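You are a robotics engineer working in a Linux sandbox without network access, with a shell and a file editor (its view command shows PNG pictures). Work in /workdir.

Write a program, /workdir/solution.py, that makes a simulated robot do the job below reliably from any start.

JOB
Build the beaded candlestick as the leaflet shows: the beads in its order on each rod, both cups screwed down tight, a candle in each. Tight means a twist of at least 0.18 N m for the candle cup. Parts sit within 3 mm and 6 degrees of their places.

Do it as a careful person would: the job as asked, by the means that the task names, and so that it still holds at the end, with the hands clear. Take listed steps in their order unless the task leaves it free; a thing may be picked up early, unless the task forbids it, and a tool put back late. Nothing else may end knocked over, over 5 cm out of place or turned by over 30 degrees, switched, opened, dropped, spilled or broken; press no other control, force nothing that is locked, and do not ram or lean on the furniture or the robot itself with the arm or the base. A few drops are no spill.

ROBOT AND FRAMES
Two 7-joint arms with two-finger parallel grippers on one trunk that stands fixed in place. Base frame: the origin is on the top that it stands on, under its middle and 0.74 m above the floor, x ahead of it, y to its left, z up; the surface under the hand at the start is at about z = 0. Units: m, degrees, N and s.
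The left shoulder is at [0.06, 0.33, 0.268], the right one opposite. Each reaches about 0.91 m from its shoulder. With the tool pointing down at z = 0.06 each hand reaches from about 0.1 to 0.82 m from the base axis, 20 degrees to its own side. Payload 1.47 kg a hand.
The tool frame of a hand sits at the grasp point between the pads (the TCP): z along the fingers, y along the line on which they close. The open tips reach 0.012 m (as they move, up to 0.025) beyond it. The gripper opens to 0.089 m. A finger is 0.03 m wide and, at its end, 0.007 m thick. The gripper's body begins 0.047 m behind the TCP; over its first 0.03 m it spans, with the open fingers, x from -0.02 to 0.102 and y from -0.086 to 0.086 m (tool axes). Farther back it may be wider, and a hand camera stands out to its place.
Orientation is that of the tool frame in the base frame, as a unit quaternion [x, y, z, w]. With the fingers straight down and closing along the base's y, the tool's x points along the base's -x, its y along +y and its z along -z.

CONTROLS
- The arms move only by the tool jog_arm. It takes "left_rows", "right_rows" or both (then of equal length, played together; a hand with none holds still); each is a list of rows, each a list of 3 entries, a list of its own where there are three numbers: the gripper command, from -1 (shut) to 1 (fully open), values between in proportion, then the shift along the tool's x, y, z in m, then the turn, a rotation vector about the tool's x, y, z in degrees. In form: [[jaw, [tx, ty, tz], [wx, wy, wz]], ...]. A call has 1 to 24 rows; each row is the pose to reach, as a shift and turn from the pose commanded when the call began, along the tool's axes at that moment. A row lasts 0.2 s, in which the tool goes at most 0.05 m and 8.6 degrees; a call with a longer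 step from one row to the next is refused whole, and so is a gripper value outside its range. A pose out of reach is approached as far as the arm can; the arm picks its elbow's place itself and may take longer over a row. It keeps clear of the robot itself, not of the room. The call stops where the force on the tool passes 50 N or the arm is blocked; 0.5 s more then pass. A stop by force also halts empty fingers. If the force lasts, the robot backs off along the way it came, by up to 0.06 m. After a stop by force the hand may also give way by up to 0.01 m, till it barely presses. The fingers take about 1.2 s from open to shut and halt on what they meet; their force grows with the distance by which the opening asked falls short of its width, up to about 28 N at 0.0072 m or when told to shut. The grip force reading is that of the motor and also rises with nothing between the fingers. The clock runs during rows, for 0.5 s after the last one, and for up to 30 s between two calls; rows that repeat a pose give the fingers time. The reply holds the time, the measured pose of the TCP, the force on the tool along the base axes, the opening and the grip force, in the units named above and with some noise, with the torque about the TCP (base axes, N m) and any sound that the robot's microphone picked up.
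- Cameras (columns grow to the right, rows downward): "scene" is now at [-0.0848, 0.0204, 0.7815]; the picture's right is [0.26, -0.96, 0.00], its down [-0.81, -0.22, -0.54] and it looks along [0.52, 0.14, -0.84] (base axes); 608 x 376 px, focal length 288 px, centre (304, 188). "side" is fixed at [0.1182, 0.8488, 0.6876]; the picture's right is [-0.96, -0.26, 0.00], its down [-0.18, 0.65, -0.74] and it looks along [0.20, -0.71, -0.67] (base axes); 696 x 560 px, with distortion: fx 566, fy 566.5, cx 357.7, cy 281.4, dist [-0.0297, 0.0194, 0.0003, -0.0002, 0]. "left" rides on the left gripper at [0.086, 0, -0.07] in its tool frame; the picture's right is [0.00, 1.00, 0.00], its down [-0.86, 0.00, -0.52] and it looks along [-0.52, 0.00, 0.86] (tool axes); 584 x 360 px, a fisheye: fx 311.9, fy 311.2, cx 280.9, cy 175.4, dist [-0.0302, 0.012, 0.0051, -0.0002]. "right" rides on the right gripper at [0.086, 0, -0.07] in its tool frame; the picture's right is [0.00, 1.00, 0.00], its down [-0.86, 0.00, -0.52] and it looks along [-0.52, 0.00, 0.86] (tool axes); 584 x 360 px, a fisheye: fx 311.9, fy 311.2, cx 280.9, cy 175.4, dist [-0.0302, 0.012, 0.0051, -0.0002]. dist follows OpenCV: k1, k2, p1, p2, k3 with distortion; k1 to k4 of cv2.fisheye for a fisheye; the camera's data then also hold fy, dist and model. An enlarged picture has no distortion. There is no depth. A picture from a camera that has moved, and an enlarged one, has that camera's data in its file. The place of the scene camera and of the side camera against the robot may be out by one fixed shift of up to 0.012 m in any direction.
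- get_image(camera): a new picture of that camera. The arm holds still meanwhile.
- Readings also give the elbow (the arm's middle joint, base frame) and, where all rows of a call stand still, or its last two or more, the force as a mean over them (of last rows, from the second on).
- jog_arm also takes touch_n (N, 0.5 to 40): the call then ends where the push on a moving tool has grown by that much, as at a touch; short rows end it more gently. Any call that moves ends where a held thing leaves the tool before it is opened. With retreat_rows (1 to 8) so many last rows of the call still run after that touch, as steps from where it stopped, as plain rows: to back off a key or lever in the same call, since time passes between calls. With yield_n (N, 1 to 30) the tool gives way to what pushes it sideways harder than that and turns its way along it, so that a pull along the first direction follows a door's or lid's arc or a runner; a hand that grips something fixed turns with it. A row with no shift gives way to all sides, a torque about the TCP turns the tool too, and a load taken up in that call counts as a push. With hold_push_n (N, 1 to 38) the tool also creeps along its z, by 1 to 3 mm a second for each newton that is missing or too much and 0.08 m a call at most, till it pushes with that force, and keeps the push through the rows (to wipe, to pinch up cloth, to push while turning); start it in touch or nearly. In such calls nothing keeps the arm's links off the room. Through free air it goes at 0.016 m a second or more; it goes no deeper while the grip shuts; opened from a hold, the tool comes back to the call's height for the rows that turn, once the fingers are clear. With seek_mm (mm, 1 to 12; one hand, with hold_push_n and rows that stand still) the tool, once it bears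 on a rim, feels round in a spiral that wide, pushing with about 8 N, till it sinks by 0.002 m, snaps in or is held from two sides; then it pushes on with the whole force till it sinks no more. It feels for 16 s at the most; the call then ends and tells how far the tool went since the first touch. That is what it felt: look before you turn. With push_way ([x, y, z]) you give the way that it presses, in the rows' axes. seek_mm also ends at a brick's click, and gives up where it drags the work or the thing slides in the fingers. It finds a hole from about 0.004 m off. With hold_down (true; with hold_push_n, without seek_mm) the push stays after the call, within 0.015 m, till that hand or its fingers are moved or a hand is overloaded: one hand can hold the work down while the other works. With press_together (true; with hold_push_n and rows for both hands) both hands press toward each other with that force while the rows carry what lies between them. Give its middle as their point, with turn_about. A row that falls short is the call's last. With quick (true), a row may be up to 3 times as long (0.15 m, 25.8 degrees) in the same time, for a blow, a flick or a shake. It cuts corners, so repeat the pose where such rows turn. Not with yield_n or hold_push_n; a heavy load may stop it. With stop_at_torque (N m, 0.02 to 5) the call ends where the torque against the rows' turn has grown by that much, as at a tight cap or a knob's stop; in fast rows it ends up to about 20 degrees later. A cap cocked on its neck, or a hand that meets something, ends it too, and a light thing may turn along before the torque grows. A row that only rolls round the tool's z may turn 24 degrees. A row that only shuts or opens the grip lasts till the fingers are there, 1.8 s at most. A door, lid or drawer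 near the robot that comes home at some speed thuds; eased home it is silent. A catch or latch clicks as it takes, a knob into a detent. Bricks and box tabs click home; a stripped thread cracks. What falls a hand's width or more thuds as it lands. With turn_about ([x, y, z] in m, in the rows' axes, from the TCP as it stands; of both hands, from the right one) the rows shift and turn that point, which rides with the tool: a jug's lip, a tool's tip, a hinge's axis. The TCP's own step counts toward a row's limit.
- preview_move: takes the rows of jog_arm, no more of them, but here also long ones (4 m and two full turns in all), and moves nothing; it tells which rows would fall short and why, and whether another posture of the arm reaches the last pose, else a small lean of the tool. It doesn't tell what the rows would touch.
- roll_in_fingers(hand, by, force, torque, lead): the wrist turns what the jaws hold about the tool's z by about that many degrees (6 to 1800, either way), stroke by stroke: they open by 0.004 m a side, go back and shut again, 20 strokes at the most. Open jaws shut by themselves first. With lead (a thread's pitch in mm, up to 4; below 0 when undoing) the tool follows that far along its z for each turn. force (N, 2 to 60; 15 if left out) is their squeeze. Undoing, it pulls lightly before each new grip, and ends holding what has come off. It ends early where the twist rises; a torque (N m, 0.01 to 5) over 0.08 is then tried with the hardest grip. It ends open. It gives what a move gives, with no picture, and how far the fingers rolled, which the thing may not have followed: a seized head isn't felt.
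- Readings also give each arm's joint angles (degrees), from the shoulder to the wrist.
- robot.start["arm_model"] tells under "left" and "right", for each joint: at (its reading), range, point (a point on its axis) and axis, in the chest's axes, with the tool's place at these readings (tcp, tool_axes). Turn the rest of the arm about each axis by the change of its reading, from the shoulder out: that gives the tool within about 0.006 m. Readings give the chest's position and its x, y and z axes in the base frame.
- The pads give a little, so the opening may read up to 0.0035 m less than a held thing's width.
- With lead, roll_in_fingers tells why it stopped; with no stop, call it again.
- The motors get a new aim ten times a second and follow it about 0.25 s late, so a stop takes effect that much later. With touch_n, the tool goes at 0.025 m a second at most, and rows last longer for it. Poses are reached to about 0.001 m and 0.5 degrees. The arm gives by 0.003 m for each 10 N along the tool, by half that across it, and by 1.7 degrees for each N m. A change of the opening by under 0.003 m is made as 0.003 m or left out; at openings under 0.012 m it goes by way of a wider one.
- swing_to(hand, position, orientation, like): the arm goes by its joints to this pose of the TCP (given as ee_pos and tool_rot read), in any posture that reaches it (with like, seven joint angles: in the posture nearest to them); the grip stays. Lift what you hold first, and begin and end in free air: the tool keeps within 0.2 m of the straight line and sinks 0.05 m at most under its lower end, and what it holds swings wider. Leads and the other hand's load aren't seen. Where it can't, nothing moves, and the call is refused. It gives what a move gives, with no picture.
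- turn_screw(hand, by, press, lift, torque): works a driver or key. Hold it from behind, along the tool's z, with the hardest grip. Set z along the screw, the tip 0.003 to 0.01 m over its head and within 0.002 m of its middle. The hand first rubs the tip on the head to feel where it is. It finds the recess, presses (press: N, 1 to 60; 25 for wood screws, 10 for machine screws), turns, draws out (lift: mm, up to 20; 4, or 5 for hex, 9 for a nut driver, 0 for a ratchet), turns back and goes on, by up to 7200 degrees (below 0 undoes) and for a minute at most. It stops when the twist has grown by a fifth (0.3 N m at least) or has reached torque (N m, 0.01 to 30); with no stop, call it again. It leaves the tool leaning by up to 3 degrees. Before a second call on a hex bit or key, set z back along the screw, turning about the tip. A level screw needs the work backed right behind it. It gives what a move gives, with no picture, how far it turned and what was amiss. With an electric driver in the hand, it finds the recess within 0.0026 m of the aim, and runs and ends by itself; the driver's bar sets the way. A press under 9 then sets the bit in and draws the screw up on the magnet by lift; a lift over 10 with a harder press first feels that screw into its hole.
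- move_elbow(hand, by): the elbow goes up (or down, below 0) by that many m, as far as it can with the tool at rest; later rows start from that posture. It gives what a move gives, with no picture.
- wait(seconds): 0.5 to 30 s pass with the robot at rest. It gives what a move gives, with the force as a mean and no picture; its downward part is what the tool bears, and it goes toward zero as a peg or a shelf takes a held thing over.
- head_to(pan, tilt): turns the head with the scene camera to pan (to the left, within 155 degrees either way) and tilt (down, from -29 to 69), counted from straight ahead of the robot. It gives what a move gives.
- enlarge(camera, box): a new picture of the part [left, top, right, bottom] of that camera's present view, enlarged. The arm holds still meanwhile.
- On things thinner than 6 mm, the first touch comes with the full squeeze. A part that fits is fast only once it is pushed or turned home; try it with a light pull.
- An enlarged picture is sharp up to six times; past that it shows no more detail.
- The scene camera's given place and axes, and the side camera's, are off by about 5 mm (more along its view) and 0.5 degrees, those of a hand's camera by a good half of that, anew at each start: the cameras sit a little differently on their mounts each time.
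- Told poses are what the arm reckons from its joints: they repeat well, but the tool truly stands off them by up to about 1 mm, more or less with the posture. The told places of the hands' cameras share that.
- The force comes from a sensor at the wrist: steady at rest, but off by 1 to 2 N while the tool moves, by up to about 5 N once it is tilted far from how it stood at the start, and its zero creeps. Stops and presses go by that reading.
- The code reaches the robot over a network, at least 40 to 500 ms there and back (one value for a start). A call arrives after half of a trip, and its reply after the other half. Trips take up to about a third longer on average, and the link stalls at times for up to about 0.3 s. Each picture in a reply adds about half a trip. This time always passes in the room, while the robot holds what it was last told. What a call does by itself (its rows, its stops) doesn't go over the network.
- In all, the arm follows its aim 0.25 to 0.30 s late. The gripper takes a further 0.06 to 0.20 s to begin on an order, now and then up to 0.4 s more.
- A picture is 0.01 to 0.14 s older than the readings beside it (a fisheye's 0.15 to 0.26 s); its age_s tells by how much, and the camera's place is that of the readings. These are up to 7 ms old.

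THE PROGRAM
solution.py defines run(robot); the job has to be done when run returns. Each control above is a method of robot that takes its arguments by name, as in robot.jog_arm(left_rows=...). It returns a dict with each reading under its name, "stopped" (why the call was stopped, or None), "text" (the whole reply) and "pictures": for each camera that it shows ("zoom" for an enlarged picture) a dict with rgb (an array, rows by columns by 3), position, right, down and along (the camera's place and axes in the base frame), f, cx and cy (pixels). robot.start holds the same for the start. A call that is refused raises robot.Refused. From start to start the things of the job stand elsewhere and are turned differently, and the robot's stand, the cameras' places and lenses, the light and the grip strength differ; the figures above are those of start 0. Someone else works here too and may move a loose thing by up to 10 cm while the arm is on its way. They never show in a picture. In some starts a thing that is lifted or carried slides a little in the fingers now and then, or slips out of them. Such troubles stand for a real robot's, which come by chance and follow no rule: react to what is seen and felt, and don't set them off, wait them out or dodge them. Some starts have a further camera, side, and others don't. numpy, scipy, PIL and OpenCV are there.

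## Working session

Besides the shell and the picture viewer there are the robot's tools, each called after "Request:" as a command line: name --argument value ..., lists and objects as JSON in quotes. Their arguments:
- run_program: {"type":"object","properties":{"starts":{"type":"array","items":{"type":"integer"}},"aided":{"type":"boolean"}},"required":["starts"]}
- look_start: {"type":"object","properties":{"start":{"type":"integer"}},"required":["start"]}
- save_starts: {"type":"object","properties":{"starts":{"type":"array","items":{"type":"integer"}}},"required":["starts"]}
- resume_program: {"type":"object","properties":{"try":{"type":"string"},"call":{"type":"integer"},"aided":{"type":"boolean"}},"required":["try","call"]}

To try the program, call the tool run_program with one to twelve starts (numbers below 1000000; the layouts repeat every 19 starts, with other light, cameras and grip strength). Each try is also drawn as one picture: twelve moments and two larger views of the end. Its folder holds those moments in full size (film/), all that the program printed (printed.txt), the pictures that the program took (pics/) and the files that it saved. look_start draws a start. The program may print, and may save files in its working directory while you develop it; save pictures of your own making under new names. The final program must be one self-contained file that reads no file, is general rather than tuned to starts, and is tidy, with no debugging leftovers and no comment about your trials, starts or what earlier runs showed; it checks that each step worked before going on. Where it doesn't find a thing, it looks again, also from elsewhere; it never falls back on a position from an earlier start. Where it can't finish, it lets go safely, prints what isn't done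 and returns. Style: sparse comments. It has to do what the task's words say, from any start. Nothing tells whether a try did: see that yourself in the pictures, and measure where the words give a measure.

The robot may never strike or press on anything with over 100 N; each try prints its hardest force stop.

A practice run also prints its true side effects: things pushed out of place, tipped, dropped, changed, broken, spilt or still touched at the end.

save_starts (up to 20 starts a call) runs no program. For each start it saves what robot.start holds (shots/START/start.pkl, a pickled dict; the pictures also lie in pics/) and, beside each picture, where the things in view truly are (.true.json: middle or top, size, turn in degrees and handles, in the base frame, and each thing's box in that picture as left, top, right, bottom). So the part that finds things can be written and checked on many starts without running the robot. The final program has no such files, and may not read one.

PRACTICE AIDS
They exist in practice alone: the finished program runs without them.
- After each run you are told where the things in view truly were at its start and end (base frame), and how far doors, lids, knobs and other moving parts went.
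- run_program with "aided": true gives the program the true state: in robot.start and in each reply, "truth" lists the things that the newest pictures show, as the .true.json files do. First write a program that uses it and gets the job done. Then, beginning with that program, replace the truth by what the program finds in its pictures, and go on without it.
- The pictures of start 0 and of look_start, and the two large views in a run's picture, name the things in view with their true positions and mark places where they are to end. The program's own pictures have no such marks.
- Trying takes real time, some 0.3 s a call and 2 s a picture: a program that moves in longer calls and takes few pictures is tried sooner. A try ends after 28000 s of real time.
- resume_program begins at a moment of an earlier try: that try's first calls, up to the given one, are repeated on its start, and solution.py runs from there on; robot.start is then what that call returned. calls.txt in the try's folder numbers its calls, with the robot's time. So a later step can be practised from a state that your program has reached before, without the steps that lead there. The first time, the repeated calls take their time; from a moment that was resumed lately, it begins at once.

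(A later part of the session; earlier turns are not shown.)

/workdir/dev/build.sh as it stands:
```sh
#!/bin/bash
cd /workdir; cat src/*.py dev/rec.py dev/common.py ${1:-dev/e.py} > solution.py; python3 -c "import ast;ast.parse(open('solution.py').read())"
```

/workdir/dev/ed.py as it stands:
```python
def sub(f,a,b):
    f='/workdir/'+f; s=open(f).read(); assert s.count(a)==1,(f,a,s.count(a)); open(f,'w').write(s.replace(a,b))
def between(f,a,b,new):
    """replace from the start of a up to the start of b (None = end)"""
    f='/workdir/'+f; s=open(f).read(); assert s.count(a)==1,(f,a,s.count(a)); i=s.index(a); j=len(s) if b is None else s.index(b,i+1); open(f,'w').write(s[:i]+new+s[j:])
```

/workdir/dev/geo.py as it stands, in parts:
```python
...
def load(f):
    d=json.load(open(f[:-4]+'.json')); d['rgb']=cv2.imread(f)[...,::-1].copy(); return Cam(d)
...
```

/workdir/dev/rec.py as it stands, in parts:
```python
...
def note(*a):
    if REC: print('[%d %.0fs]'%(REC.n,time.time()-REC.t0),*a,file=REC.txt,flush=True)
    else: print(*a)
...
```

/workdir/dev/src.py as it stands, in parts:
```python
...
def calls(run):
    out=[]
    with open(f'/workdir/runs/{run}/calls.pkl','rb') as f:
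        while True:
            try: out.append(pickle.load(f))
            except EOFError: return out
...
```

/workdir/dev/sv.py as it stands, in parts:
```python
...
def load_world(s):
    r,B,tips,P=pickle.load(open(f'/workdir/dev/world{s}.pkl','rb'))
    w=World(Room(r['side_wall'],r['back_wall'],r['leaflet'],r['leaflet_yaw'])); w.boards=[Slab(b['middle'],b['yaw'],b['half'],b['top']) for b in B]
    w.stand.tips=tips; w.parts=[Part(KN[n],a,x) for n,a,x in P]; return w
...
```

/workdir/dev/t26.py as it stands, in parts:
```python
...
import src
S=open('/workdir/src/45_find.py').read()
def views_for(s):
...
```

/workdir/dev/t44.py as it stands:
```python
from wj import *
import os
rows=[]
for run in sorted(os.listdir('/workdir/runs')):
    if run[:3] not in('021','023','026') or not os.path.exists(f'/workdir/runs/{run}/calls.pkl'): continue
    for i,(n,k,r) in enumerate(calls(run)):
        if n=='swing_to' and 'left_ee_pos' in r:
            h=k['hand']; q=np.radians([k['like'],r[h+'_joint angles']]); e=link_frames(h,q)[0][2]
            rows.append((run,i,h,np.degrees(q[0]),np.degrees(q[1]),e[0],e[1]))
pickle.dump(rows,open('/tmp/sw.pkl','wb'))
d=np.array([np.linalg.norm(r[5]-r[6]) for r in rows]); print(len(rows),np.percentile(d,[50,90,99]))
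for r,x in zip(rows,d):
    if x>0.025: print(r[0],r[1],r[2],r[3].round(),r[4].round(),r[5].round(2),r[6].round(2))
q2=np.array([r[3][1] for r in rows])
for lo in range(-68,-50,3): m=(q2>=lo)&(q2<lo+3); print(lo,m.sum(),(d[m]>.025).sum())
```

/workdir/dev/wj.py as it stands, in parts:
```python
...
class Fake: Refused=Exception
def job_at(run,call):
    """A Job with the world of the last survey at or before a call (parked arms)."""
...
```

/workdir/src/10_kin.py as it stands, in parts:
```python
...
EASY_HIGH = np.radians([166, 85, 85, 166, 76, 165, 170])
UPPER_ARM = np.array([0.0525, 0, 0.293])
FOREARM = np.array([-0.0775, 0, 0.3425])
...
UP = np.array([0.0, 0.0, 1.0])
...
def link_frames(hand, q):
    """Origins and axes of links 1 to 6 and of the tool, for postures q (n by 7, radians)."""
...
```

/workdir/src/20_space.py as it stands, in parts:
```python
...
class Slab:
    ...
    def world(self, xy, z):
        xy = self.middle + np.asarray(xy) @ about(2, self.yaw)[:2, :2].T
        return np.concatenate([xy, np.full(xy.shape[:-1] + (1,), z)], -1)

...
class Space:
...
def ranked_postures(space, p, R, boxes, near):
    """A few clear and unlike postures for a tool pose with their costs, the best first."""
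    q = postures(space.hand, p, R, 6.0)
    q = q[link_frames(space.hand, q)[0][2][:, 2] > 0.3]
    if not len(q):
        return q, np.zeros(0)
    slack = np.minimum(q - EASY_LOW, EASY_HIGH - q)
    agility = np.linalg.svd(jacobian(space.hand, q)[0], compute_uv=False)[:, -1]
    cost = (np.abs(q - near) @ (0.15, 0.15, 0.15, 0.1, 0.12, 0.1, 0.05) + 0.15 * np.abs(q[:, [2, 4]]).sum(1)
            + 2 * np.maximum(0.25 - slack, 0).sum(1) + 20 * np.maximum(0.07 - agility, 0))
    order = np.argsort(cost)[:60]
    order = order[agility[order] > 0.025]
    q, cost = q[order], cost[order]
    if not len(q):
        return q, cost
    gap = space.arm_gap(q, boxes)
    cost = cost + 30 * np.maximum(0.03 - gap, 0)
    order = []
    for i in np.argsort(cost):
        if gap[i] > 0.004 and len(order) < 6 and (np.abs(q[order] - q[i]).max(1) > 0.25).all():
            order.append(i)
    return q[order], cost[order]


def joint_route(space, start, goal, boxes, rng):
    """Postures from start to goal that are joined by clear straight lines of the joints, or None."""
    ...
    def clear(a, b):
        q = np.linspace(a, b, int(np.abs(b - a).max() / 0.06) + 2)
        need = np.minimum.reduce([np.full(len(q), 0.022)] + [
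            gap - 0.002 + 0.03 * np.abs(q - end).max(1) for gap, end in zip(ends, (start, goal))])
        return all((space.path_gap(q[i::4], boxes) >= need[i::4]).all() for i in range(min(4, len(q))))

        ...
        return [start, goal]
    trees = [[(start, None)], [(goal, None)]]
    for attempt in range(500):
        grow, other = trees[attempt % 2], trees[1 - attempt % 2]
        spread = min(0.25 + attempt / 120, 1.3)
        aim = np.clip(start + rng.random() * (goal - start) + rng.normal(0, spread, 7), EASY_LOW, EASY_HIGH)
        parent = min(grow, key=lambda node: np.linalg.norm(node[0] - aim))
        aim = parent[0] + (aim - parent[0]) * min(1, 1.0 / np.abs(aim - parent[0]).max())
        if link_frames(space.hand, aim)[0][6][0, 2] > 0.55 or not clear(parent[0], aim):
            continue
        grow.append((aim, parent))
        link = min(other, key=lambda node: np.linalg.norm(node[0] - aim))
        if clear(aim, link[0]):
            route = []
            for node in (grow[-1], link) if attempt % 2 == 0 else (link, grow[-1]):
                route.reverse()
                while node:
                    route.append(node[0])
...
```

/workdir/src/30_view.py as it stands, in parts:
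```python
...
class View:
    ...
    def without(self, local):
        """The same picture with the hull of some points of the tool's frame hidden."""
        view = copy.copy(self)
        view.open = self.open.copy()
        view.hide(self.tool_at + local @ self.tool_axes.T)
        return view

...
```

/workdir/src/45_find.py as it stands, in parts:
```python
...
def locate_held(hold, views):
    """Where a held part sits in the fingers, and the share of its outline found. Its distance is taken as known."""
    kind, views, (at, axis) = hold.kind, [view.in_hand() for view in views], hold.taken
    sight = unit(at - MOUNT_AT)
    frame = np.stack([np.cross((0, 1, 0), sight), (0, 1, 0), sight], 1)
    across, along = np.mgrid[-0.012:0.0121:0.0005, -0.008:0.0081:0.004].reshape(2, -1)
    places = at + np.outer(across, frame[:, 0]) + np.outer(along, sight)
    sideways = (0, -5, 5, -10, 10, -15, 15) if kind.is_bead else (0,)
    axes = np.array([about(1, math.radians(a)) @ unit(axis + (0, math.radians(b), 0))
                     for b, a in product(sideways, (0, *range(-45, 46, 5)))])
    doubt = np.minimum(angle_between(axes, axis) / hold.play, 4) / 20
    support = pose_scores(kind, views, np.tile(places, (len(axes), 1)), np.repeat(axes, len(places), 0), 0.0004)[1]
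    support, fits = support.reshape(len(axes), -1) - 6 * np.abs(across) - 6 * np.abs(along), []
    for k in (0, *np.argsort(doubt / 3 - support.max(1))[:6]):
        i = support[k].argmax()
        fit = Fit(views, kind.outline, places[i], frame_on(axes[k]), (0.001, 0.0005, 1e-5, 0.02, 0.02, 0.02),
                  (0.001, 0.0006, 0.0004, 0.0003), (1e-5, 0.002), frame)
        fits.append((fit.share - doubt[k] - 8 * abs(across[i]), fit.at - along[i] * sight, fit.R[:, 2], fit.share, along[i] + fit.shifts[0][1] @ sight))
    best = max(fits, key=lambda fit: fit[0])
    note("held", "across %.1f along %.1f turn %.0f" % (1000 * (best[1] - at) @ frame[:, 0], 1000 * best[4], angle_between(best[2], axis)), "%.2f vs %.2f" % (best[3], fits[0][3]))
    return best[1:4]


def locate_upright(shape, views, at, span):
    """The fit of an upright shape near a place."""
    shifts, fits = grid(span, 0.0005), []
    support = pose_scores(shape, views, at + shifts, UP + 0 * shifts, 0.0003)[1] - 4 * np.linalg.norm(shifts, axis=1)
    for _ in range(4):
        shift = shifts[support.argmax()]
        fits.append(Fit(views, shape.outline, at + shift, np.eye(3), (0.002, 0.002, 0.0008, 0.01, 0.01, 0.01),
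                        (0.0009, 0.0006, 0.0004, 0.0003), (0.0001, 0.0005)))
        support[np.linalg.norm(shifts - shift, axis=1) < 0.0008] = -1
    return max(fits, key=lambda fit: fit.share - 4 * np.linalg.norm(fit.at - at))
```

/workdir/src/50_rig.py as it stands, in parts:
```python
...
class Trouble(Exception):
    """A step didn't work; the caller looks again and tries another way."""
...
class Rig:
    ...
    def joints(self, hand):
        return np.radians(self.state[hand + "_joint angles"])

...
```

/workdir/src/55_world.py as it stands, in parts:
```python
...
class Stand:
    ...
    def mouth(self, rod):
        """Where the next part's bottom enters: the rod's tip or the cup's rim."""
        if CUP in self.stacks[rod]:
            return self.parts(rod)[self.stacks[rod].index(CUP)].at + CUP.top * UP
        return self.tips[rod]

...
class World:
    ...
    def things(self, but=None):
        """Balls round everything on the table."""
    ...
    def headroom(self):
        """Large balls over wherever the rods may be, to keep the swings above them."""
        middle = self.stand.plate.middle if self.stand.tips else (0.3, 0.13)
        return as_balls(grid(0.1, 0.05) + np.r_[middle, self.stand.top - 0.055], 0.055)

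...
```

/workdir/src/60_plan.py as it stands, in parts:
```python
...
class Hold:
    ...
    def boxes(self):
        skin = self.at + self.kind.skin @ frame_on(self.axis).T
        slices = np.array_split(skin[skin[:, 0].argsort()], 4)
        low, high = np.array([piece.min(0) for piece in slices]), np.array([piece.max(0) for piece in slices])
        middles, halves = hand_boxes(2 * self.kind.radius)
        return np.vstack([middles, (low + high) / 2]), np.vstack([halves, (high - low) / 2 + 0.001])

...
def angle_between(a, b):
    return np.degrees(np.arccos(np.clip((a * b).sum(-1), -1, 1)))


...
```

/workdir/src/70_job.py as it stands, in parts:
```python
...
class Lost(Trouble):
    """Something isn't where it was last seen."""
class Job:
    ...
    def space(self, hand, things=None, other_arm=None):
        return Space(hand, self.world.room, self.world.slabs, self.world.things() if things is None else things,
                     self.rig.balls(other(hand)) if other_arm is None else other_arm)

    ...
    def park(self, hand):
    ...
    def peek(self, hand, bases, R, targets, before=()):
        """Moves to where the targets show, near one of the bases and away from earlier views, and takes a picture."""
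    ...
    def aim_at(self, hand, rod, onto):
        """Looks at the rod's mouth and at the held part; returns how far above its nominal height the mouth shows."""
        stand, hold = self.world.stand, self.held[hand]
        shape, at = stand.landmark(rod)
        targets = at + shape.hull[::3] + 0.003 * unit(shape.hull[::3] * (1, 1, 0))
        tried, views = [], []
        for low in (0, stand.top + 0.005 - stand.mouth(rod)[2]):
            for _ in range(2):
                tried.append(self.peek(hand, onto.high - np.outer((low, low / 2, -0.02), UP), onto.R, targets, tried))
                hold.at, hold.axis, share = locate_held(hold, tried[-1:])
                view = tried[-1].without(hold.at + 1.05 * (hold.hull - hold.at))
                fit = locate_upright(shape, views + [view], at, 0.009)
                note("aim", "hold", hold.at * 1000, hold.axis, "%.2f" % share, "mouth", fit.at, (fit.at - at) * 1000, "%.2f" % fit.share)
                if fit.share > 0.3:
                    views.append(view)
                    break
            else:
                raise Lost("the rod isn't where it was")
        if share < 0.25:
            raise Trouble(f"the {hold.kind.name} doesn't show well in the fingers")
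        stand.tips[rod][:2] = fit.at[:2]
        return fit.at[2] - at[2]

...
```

```bash
cd /workdir/dev && python3 - <<'E'
from ed import *
J='src/70_job.py'; P='src/60_plan.py'; S='src/20_space.py'; F='src/45_find.py'
between(F,'''        fits.append((fit.share - doubt[k]''','''def locate_upright''','''        farther = along[i] + fit.shifts[0][1] @ sight
        trusted = not kind.is_bead and abs(farther) > 0.0015
        fits.append((fit.share - doubt[k] - 8 * abs(across[i]), fit.at + (trusted * farther - along[i]) * sight, fit.R[:, 2], fit.share))
    best = max(fits, key=lambda fit: fit[0])
    note("held", "across %.1f along %.1f turn %.0f" % (1000 * (best[1] - at) @ frame[:, 0], 1000 * (best[1] - at) @ sight, angle_between(best[2], axis)), "%.2f vs %.2f" % (best[3], fits[0][3]))
    return max(fits, key=lambda fit: fit[0])[1:]


''')
sub(F,'''and the share of its outline found. Its distance is taken as known."""''','''and the share of its outline found. Its distance is taken as known,
    unless a large part plainly shows otherwise."""''')
between(J,'        tried, views = [], []\n        for low in (0','        if share < 0.25:\n','''        tried, views, misses = [], [], 0
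        while len(tried) < 5:
            low, before = (stand.top + 0.005 - stand.mouth(rod)[2]) * bool(views), hold.bottom
            tried.append(self.peek(hand, onto.high - np.outer((low, low / 2, -0.02), UP), onto.R, targets, tried))
            hold.at, hold.axis, share = locate_held(hold, tried[-1:])
            view = tried[-1].without(hold.at + 1.05 * (hold.hull - hold.at))
            seen = locate_upright(shape, views + [view], at, 0.009)
            note("aim", "hold", hold.at * 1000, hold.axis, "%.2f" % share, "mouth", seen.at, (seen.at - at) * 1000, "%.2f" % seen.share)
            if seen.share > 0.3:
                views, fit, misses = views + [view], seen, 0
                if len(views) > 1 and share > 0.25 and np.linalg.norm(hold.bottom - before) < 0.0012:
                    break
            elif (misses := misses + 1) > 1:
                raise Lost("the rod isn't where it was")
''')
E
python3 - <<'E'
import glob,re,numpy as np
H={'spacer':6,'round':12,'disc':6,'barrel':14,'small':9.5,'dish':5,'cup':17.6,'candle':37.5}
from collections import defaultdict
D=defaultdict(list)
for f in glob.glob('/workdir/runs/02[36]*/log.txt'):
    prev=None
    for l in open(f):
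        m=re.match(r'\[(\d+) \d+s\] (\w+) (.*)',l)
        if not m: continue
        if m[2]=='grasp': kind=m[3].split()[0]; prev=None
        if m[2] in('enter','TROUBLE'): prev=None
        if m[2]=='aim':
            v=np.array([float(x) for x in re.findall(r'-?[\d.]+(?:e-?\d+)?',m[3])[:6]]); b=v[:3]-H[kind]*v[3:]
            if prev is not None: D[kind].append(np.linalg.norm(b-prev))
            prev=b
for k,v in D.items(): print(k,len(v),np.percentile(v,[50,90,100]).round(2),(np.array(v)>1.2).sum())
E
python3 --version; python3 t44.py
```

```text
spacer 41 [0.09 0.33 3.6 ] 1
round 36 [0.25 0.56 1.93] 1
barrel 24 [0.12 0.23 0.51] 0
disc 37 [0.08 0.21 0.79] 0
small 23 [0.12 0.35 7.87] 1
dish 15 [0.04 0.1  0.38] 0
cup 17 [0.18 0.37 0.57] 0
candle 14 [0.12 1.25 6.4 ] 2
Python 3.13.15
3956 [0.0027 0.0105 0.0254]
021_start1 35 right [  -5.  -62.   44.  133.  -34.   77. -100.] [ 10. -50.  40. 131. -45.  87. -90.] [-0.18 -0.27  0.44] [-0.14 -0.33  0.49]
021_start1 802 left [  94.  -78.  -58.  146.   15.   88. -104.] [  85.  -64.  -55.  144.   24.   93. -116.] [0.13 0.61 0.36] [0.08 0.58 0.42]
021_start5 128 right [ -14.  -78.    5.  163.  -25.   42. -117.] [ -60.  -60.   18.  136. -150.  -44.   10.] [-0.21 -0.26  0.38] [-0.04 -0.12  0.46]
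021_start5 545 right [ 29. -72.  47. 148.  32.  41. -11.] [ 35. -66.  44. 149.  22.  38.  -4.] [-0.19 -0.43  0.4 ] [-0.17 -0.45  0.42]
021_start5 677 left [  14.  -78.  -10.  132.  -15.   96. -148.] [ -42.  -42.   -5.  113. -163.  -87.  -16.] [-0.21  0.4   0.38] [-0.06  0.23  0.52]
021_start5 1000 left [-45. -76.  -1. 127.  23. 123.  36.] [ 53. -52.  -3. 117. 172. -95. -64.] [-0.13  0.14  0.39] [-0.06  0.49  0.49]
021_start5 1047 right [ -0. -71.  44. 146.  -3.  45. -63.] [ 10. -62.  39. 146. -21.  48. -49.] [-0.2  -0.29  0.4 ] [-0.18 -0.34  0.44]
021_start5 1104 left [ -54.  -68.  -17.  106.   -3.  118. -133.] [-107.  -53.  -16.  104.   16.  123. -175.] [-0.1   0.14  0.43] [0.1  0.13 0.48]
023_start10 5 right [  21.  -59.   29.  132.  -16.   54. -156.] [  36.  -53.   23.  131.  -31.   60. -144.] [-0.16 -0.39  0.46] [-0.12 -0.43  0.48]
023_start15 8 right [ -71.  -39.   41.  122.   31.  104. -156.] [ -64.  -36.   38.  123.   28.  102. -153.] [ 0.04 -0.17  0.52] [ 0.03 -0.19  0.53]
023_start16 4 right [  -6.  -50.   69.  159.  -62.  124. -135.] [  22.  -22.   44.  156.  -64.  150. -118.] [-0.15 -0.26  0.47] [-0.02 -0.32  0.55]
023_start5 4 right [ -18.  -64.   34.  135.  -12.   57. -170.] [   9.  -51.   24.  132.  -38.   68. -149.] [-0.16 -0.23  0.43] [-0.14 -0.34  0.49]
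023_start5 585 left [ -29.  -63.   -5.  122.  -14.  104. -119.] [ -60.  -62.    2.  123.    1.  100. -141.] [-0.15  0.22  0.45] [-0.05  0.13  0.45]
023_start6 4 right [  -8.  -60.   43.  132.   -6.   55. -170.] [  12.  -46.   34.  130.  -29.   61. -152.] [-0.17 -0.26  0.45] [-0.12 -0.34  0.5 ]
023_start7 4 right [  -6.  -59.   41.  132.   -6.   54. -170.] [  17.  -45.   31.  130.  -32.   61. -150.] [-0.16 -0.27  0.45] [-0.11 -0.36  0.51]
023_start7 40 right [  3. -63.  44. 143. -40. 140.  -5.] [ 19. -50.  35. 140. -35. 150.  13.] [-0.18 -0.31  0.44] [-0.14 -0.37  0.49]
023_start7 574 left [ 34. -60. -19. 118. -13. 118. 146.] [ 28. -58. -18. 118. -12. 116. 142.] [-0.12  0.47  0.46] [-0.13  0.45  0.47]
023_start7 689 left [-14. -56. -35. 127.  38.  81.  41.] [-46. -41. -24. 124.  55.  99.  27.] [-0.16  0.31  0.47] [-0.06  0.23  0.52]
023_start9 557 right [-24. -66.  -9. 125.  26. 104. -31.] [ -18.  -39.  -12.  107. -154.  -94.  146.] [-0.17 -0.24  0.43] [-0.08 -0.3   0.53]
023_start9 622 right [ -5. -59.  36. 125. -19.  74.  99.] [ 33. -42.  22. 122. -44.  91. 121.] [-0.17 -0.28  0.45] [-0.08 -0.4   0.52]
026_start10 5 right [  21.  -59.   29.  132.  -16.   54. -156.] [  36.  -53.   23.  131.  -32.   59. -144.] [-0.16 -0.39  0.46] [-0.12 -0.43  0.48]
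026_start10 148 right [ -69.  -66.   16.  147.   55.   88. -170.] [ -63.  -65.   14.  147.   52.   83. -167.] [-0.02 -0.09  0.43] [-0.04 -0.11  0.44]
026_start10 425 right [ -41.  -66.   17.  118.    8.  121. -138.] [ -35.  -64.   17.  119.    6.  120. -133.] [-0.12 -0.16  0.43] [-0.13 -0.18  0.44]
026_start10 658 right [  1. -60.  22. 110.   6. 111. -41.] [ 28. -52.  18. 110.  -5. 111. -22.] [-0.17 -0.31  0.46] [-0.12 -0.41  0.49]
026_start14 511 left [ 96. -49. -63. 135. -21. 110.  36.] [ 92. -44. -61. 136. -19. 108.  32.] [0.13 0.53 0.48] [0.11 0.51 0.5 ]
026_start14 520 left [ 32. -78. -39. 142. -27. 116. 113.] [ 26. -75. -38. 143. -26. 113. 108.] [-0.16  0.5   0.37] [-0.17  0.48  0.39]
026_start14 590 left [ 90. -47. -63. 135. -19. 109.  36.] [ 87. -43. -61. 136. -18. 107.  32.] [0.11 0.53 0.48] [0.1  0.51 0.5 ]
026_start15 374 left [ -13.  -66.  -14.  123.    4.   96. -142.] [ -38.  -61.   -9.  123.   17.  100. -160.] [-0.18  0.29  0.43] [-0.13  0.19  0.45]
026_start15 561 left [ -9. -64.  32. 151. -45. 110.  62.] [ -4. -61.  30. 150. -47. 114.  65.] [-0.18  0.26  0.44] [-0.17  0.29  0.45]
026_start15 564 left [ 48. -63.  59. 164. -60. 112.  66.] [ 71. -40.  41. 162. -65. 137.  79.] [-0.14  0.49  0.42] [-0.02  0.47  0.52]
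026_start15 632 right [ -24.  -61.   41.  122.   16.  115. -138.] [ -19.  -57.   40.  122.   14.  114. -133.] [-0.14 -0.2   0.45] [-0.14 -0.23  0.46]
026_start16 4 right [  -6.  -50.   69.  159.  -62.  124. -135.] [  22.  -22.   44.  155.  -64.  150. -119.] [-0.15 -0.26  0.47] [-0.03 -0.32  0.55]
026_start17 4 right [  12.  -53.   39.  114.   -8.  110. -118.] [  18.  -50.   38.  114.  -11.  110. -114.] [-0.15 -0.34  0.48] [-0.14 -0.36  0.49]
026_start17 491 left [ 50. -65. -30. 156. -27.  86. 144.] [ 45. -63. -27. 157. -24.  84. 140.] [-0.08  0.54  0.43] [-0.09  0.52  0.44]
026_start17 637 left [ 73. -62.  13. 141. -50.  92. 110.] [ 99. -58.   4. 139. -59. 109. 120.] [-0.02  0.55  0.45] [0.09 0.55 0.47]
026_start4 741 left [  -5.  -60.   -0.  117.   -5.   98. -109.] [ 14. -32.  -6.  94. 166. -95.  82.] [-0.17  0.31  0.46] [-0.05  0.36  0.54]
026_start5 4 right [ -18.  -64.   34.  135.  -12.   57. -170.] [   9.  -51.   24.  132.  -38.   68. -149.] [-0.16 -0.23  0.43] [-0.14 -0.34  0.49]
026_start5 629 left [ -29.  -45.   53.  150.    4.   96. -150.] [ -24.  -42.   50.  150.    2.   96. -146.] [-0.08  0.2   0.5 ] [-0.08  0.22  0.51]
026_start5 712 left [ -71.  -54.   61.  130.  -18.  106. -115.] [ -68.  -50.   60.  130.  -20.  107. -111.] [0.03 0.1  0.46] [0.03 0.12 0.48]
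026_start5 782 left [-73. -15.  84. 126.  30. 130. -80.] [-70. -10.  82. 126.  30. 128. -76.] [0.09 0.25 0.55] [0.09 0.27 0.56]
026_start5 823 left [ -67.  -59.    9.  131.   -9.  116. -158.] [ -61.  -59.    6.  131.  -10.  117. -154.] [-0.02  0.12  0.46] [-0.04  0.13  0.47]
026_start5 933 left [ -33.  -66.   46.  146.   -5.   81. -147.] [ -29.  -62.   44.  146.   -9.   82. -143.] [-0.13  0.16  0.42] [-0.13  0.18  0.44]
-68 52 7
-65 52 7
-62 180 10
-59 184 1
-56 241 3
-53 195 0
```

```bash
cd /workdir/dev && python3 - <<'E'
import pickle,numpy as np
rows=[r for r in pickle.load(open('/tmp/sw.pkl','rb')) if r[0][:3]!='021']
d=np.array([np.linalg.norm(r[5]-r[6]) for r in rows]); x=np.array([r[5][0] for r in rows]); q2=np.array([r[3][1] for r in rows]); n=np.array([r[1] for r in rows])
for lo in np.arange(-.2,-.08,.01):
    m=(x>=lo)&(x<lo+.01); print('%.2f'%lo,m.sum(),(d[m]>.025).sum(),(d[m]>.04).sum(),'q2',q2[m].min().round() if m.any() else '',q2[m].max().round() if m.any() else '')
print([ (r[0],r[1],r[2],r[3].round().tolist()) for r,a,b in zip(rows,x,d) if a<-.15 and b<.025][:12])
E
```

```text
-0.20 5 0 0 q2 -66.0 -65.0
-0.19 23 2 2 q2 -66.0 -62.0
-0.18 45 1 0 q2 -66.0 -57.0
-0.17 52 10 10 q2 -66.0 -54.0
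-0.16 90 3 1 q2 -78.0 -53.0
-0.15 97 5 4 q2 -66.0 -48.0
-0.14 98 1 0 q2 -66.0 -47.0
-0.13 167 0 0 q2 -64.0 -45.0
-0.12 48 2 0 q2 -66.0 -42.0
-0.11 125 0 0 q2 -65.0 -41.0
-0.10 170 0 0 q2 -62.0 -36.0
-0.09 83 1 0 q2 -60.0 -35.0
[('023_start10', 6, 'right', [-25.0, -66.0, 17.0, 144.0, 11.0, 72.0, -167.0]), ('023_start10', 8, 'right', [-5.0, -66.0, 15.0, 149.0, -26.0, 86.0, -170.0]), ('023_start10', 14, 'right', [-21.0, -66.0, 32.0, 133.0, 30.0, 126.0, -144.0]), ('023_start10', 25, 'left', [-12.0, -57.0, -3.0, 151.0, -18.0, 82.0, 78.0]), ('023_start10', 40, 'left', [12.0, -66.0, 24.0, 130.0, -6.0, 90.0, 114.0]), ('023_start10', 42, 'right', [8.0, -59.0, 9.0, 122.0, 16.0, 105.0, -129.0]), ('023_start10', 65, 'right', [3.0, -66.0, 37.0, 140.0, 13.0, 93.0, 2.0]), ('023_start12', 4, 'right', [11.0, -53.0, 39.0, 115.0, -8.0, 109.0, -120.0]), ('023_start12', 34, 'left', [-27.0, -62.0, -17.0, 129.0, 14.0, 99.0, 139.0]), ('023_start12', 58, 'right', [3.0, -56.0, 28.0, 137.0, 2.0, 90.0, 44.0]), ('023_start13', 14, 'left', [-12.0, -57.0, -3.0, 151.0, -18.0, 82.0, 78.0]), ('023_start14', 29, 'left', [-7.0, -65.0, 9.0, 143.0, 7.0, 74.0, 143.0])]
```

```bash
cd /workdir/dev && python3 - <<'E'
from ed import *
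J='src/70_job.py'; P='src/60_plan.py'; S='src/20_space.py'; F='src/45_find.py'
sub(S,'''    q = q[link_frames(space.hand, q)[0][2][:, 2] > 0.3]
    if not len(q):
        return q, np.zeros(0)
''','''    elbow = link_frames(space.hand, q)[0][2]
    q, behind = q[elbow[:, 2] > 0.3], ELBOW_BACK - elbow[elbow[:, 2] > 0.3, 0]
    if not len(q):
        return q, np.zeros(0)
''')
sub(S,'+ 20 * np.maximum(0.07 - agility, 0))','+ 20 * np.maximum(0.07 - agility, 0) + 30 * np.maximum(behind, 0))')
sub(S,'''        if link_frames(space.hand, aim)[0][6][0, 2] > 0.55 or not clear(parent[0], aim):
''','''        origins = link_frames(space.hand, aim)[0]
        if origins[6][0, 2] > 0.55 or origins[2][0, 0] < ELBOW_BACK - 0.0001 * attempt or not clear(parent[0], aim):
''')
sub('src/10_kin.py','UPPER_ARM =','ELBOW_BACK = -0.13\nUPPER_ARM =')
E
cat > t45.py <<'E'
from wj import *
# first right-arm park: route elbows
for s in range(19):
    run=f'025_start{s}' if s>=10 else f'015_start{s}'
    f=Fake(); f.start=calls(run)[0][2]; j=Job(f)
    if s>=10: room=job_at(run,999).world.room
    else: room=load_world(s).room
    room.side_wall+=0.012
    j.world=World(room); out=[]
    def swing(hand,q):
        sp=j.space(hand,np.vstack([j.world.things(),j.world.headroom()])); r=joint_route(sp,j.rig.joints(hand),q,j.boxes(hand),j.rig.rng)
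        if r is None: out.append('none'); raise Trouble()
        out.append([link_frames(hand,x)[0][2][0].round(2).tolist() for x in r])
    j.swing=swing
    t0=time.time()
    try: j.park('right')
    except Trouble as e: out.append('FAIL')
    print(s,'%.1f wall %.3f'%(time.time()-t0,room.side_wall),out)
E
export OMP_NUM_THREADS=1 OPENBLAS_NUM_THREADS=1; python3 t45.py
```

```text
0 0.1 wall -0.513 [[[-0.02, -0.4, 0.55], [-0.06, -0.2, 0.51]]]
1 0.1 wall -0.463 [[[-0.0, -0.37, 0.56], [-0.1, -0.36, 0.52], [-0.09, -0.21, 0.49]]]
2 0.1 wall -0.467 [[[0.01, -0.37, 0.56], [-0.06, -0.35, 0.54], [-0.11, -0.24, 0.5]]]
3 0.1 wall -0.515 [[[-0.03, -0.41, 0.54], [-0.08, -0.23, 0.51]]]
4 0.1 wall -0.515 [[[-0.07, -0.42, 0.52], [-0.08, -0.23, 0.51]]]
5 0.6 wall -0.513 [[[-0.01, -0.41, 0.55], [-0.01, -0.36, 0.56], [-0.13, -0.38, 0.49], [-0.1, -0.2, 0.48]]]
6 0.1 wall -0.465 [[[-0.02, -0.37, 0.55], [-0.08, -0.35, 0.53], [-0.11, -0.24, 0.5]]]
7 0.8 wall -0.469 ['none', [[0.05, -0.37, 0.56], [0.03, -0.31, 0.56], [-0.13, -0.2, 0.45], [-0.12, -0.31, 0.5]]]
8 0.1 wall -0.465 [[[0.06, -0.36, 0.56], [0.05, -0.33, 0.57], [-0.11, -0.24, 0.5]]]
9 0.1 wall -0.513 [[[-0.02, -0.42, 0.54], [0.07, -0.32, 0.57], [-0.13, -0.21, 0.46], [-0.06, -0.2, 0.51]]]
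10 0.9 wall -0.515 ['none', [[0.02, -0.42, 0.55], [0.05, -0.32, 0.57], [-0.13, -0.22, 0.47], [-0.13, -0.35, 0.5]]]
11 0.1 wall -0.511 [[[0.04, -0.43, 0.55], [0.09, -0.31, 0.56], [-0.12, -0.3, 0.51], [-0.06, -0.2, 0.51]]]
12 0.1 wall -0.465 [[[-0.01, -0.36, 0.56], [0.02, -0.32, 0.56], [-0.11, -0.24, 0.5]]]
13 0.5 wall -0.443 [[[0.06, -0.37, 0.56], [0.03, -0.23, 0.55], [0.06, -0.29, 0.56], [-0.12, -0.27, 0.5]]]
14 0.1 wall -0.439 [[[0.03, -0.37, 0.56], [0.03, -0.33, 0.56], [-0.12, -0.27, 0.5]]]
15 0.4 wall -0.465 [[[0.02, -0.38, 0.56], [0.04, -0.33, 0.56], [-0.16, -0.3, 0.47], [-0.11, -0.24, 0.5]]]
16 0.6 wall -0.429 [[[0.05, -0.35, 0.56], [0.05, -0.29, 0.56], [-0.13, -0.19, 0.44], [-0.12, -0.27, 0.5]]]
17 0.1 wall -0.467 [[[0.01, -0.37, 0.56], [0.03, -0.33, 0.56], [-0.11, -0.24, 0.5]]]
18 0.2 wall -0.517 [[[0.08, -0.29, 0.56], [-0.01, -0.23, 0.54], [-0.09, -0.21, 0.49]]]
```

```bash
cd /workdir/dev && export OMP_NUM_THREADS=1 OPENBLAS_NUM_THREADS=1; (python3 t9.py 0 1 2 3 4 5 6 7 8 9 > /tmp/a.txt 2>&1 &) ; python3 t9.py 10 11 12 13 14 15 16 17 18 > /tmp/b.txt 2>&1; sleep 30; cat /tmp/a.txt /tmp/b.txt | cut -c1-420
```

```text
0 15s n20 miss [] weak [] | spac fall 87 [r 0.7 0.6] | cup direct 3.5 rough 2.1  | cup tight [l 0.5 0.7]
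1 16s n20 miss [] weak [] [l 1.1 0.6] | cup direct 4.6 rough 1.4  | cup tight [l 0.5 0.7]
2 15s n20 miss [] weak [] [l 1.1 0.7] [l 0.4 0.8]
3 15s n20 miss [('spacer bead', [0.224, -0.187, 0.006])] weak [] | spac fall 87 | spac direct None rough None [(array([0.067, 0.004, 0.01 ]), array([-0. ,  1. ,  0.2]))] WAY [] [l 0.4 0.8] [l 0.4 0.8]
4 15s n20 miss [] weak [] | spac fall 87 [l 0.5 0.7] [r 0.6 0.5] | cand direct None rough 0.9 
5 18s n20 miss [] weak [] | spac fall 87 | spac direct None rough 4.0  | spac direct None rough None [(array([0.141, 0.278, 0.01 ]), array([-0.7, -0.1,  0.7]))] WAY ['candle'] [l 0.5 1.1] | cup direct None rough 0.8  [r 0.6 0.6]
6 13s n20 miss [] weak [] | spac fall 87 [l 0.5 0.8] | cup direct 3.3 rough 0.6  [l 0.4 0.7]
7 16s n20 miss [] weak [] | spac fall 87 [r 0.7 1.1] | cup direct 4.3 rough 1.8  | cup tight [r 0.7 0.5] | cand direct None rough 0.8 
8 14s n20 miss [] weak [] [l 0.4 0.7] [l 0.4 0.9]
9 15s n20 miss [] weak [] | spac fall 87 [r 0.6 0.5] [l 0.4 0.6]
10 19s n20 miss [] weak [] | spac fall 87 | disc direct None rough None [(array([0.143, 0.377, 0.011]), array([-0.7, -0. ,  0.7]))] WAY [] [r 0.6 0.6] | cup direct 4.1 rough 1.7  [l 0.5 0.8]
11 15s n20 miss [] weak [] | spac fall 87 [l 0.5 0.8] [l 0.5 0.8]
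12 15s n20 miss [] weak [] [r 0.6 0.7] [l 0.5 0.9]
13 15s n20 miss [] weak [] [l 0.5 0.6] [l 0.9 0.6]
14 18s n20 miss [] weak [] | spac fall 87 | smal direct None rough 3.9  [l 1.1 0.6] [l 0.5 0.7]
15 15s n20 miss [] weak [] [r 0.6 0.7] [l 0.4 0.9] | cand direct None rough 1.5 
16 18s n20 miss [('spacer bead', [0.305, 0.0, 0.015])] weak [('spacer bead', array([0.25, 0.57, 0.01]), np.float64(0.35))] | spac direct 3.3 rough 2.7  [l 0.5 1.1] [l 0.8 1.1]
17 16s n20 miss [] weak [] | spac fall 87 | roun direct 4.1 rough 1.5  | roun tight | roun direct None rough 2.9  [r 0.7 0.4] | cup direct 4.5 rough 1.4  | cup tight [r 0.6 0.6]
18 18s n20 miss [] weak [] | cup direct None rough 0.5  [l 1.0 0.7] | cup direct None rough 1.3  [r 0.7 0.5]
```

```bash
cd /workdir && dev/build.sh
```

```text
(no output)
```

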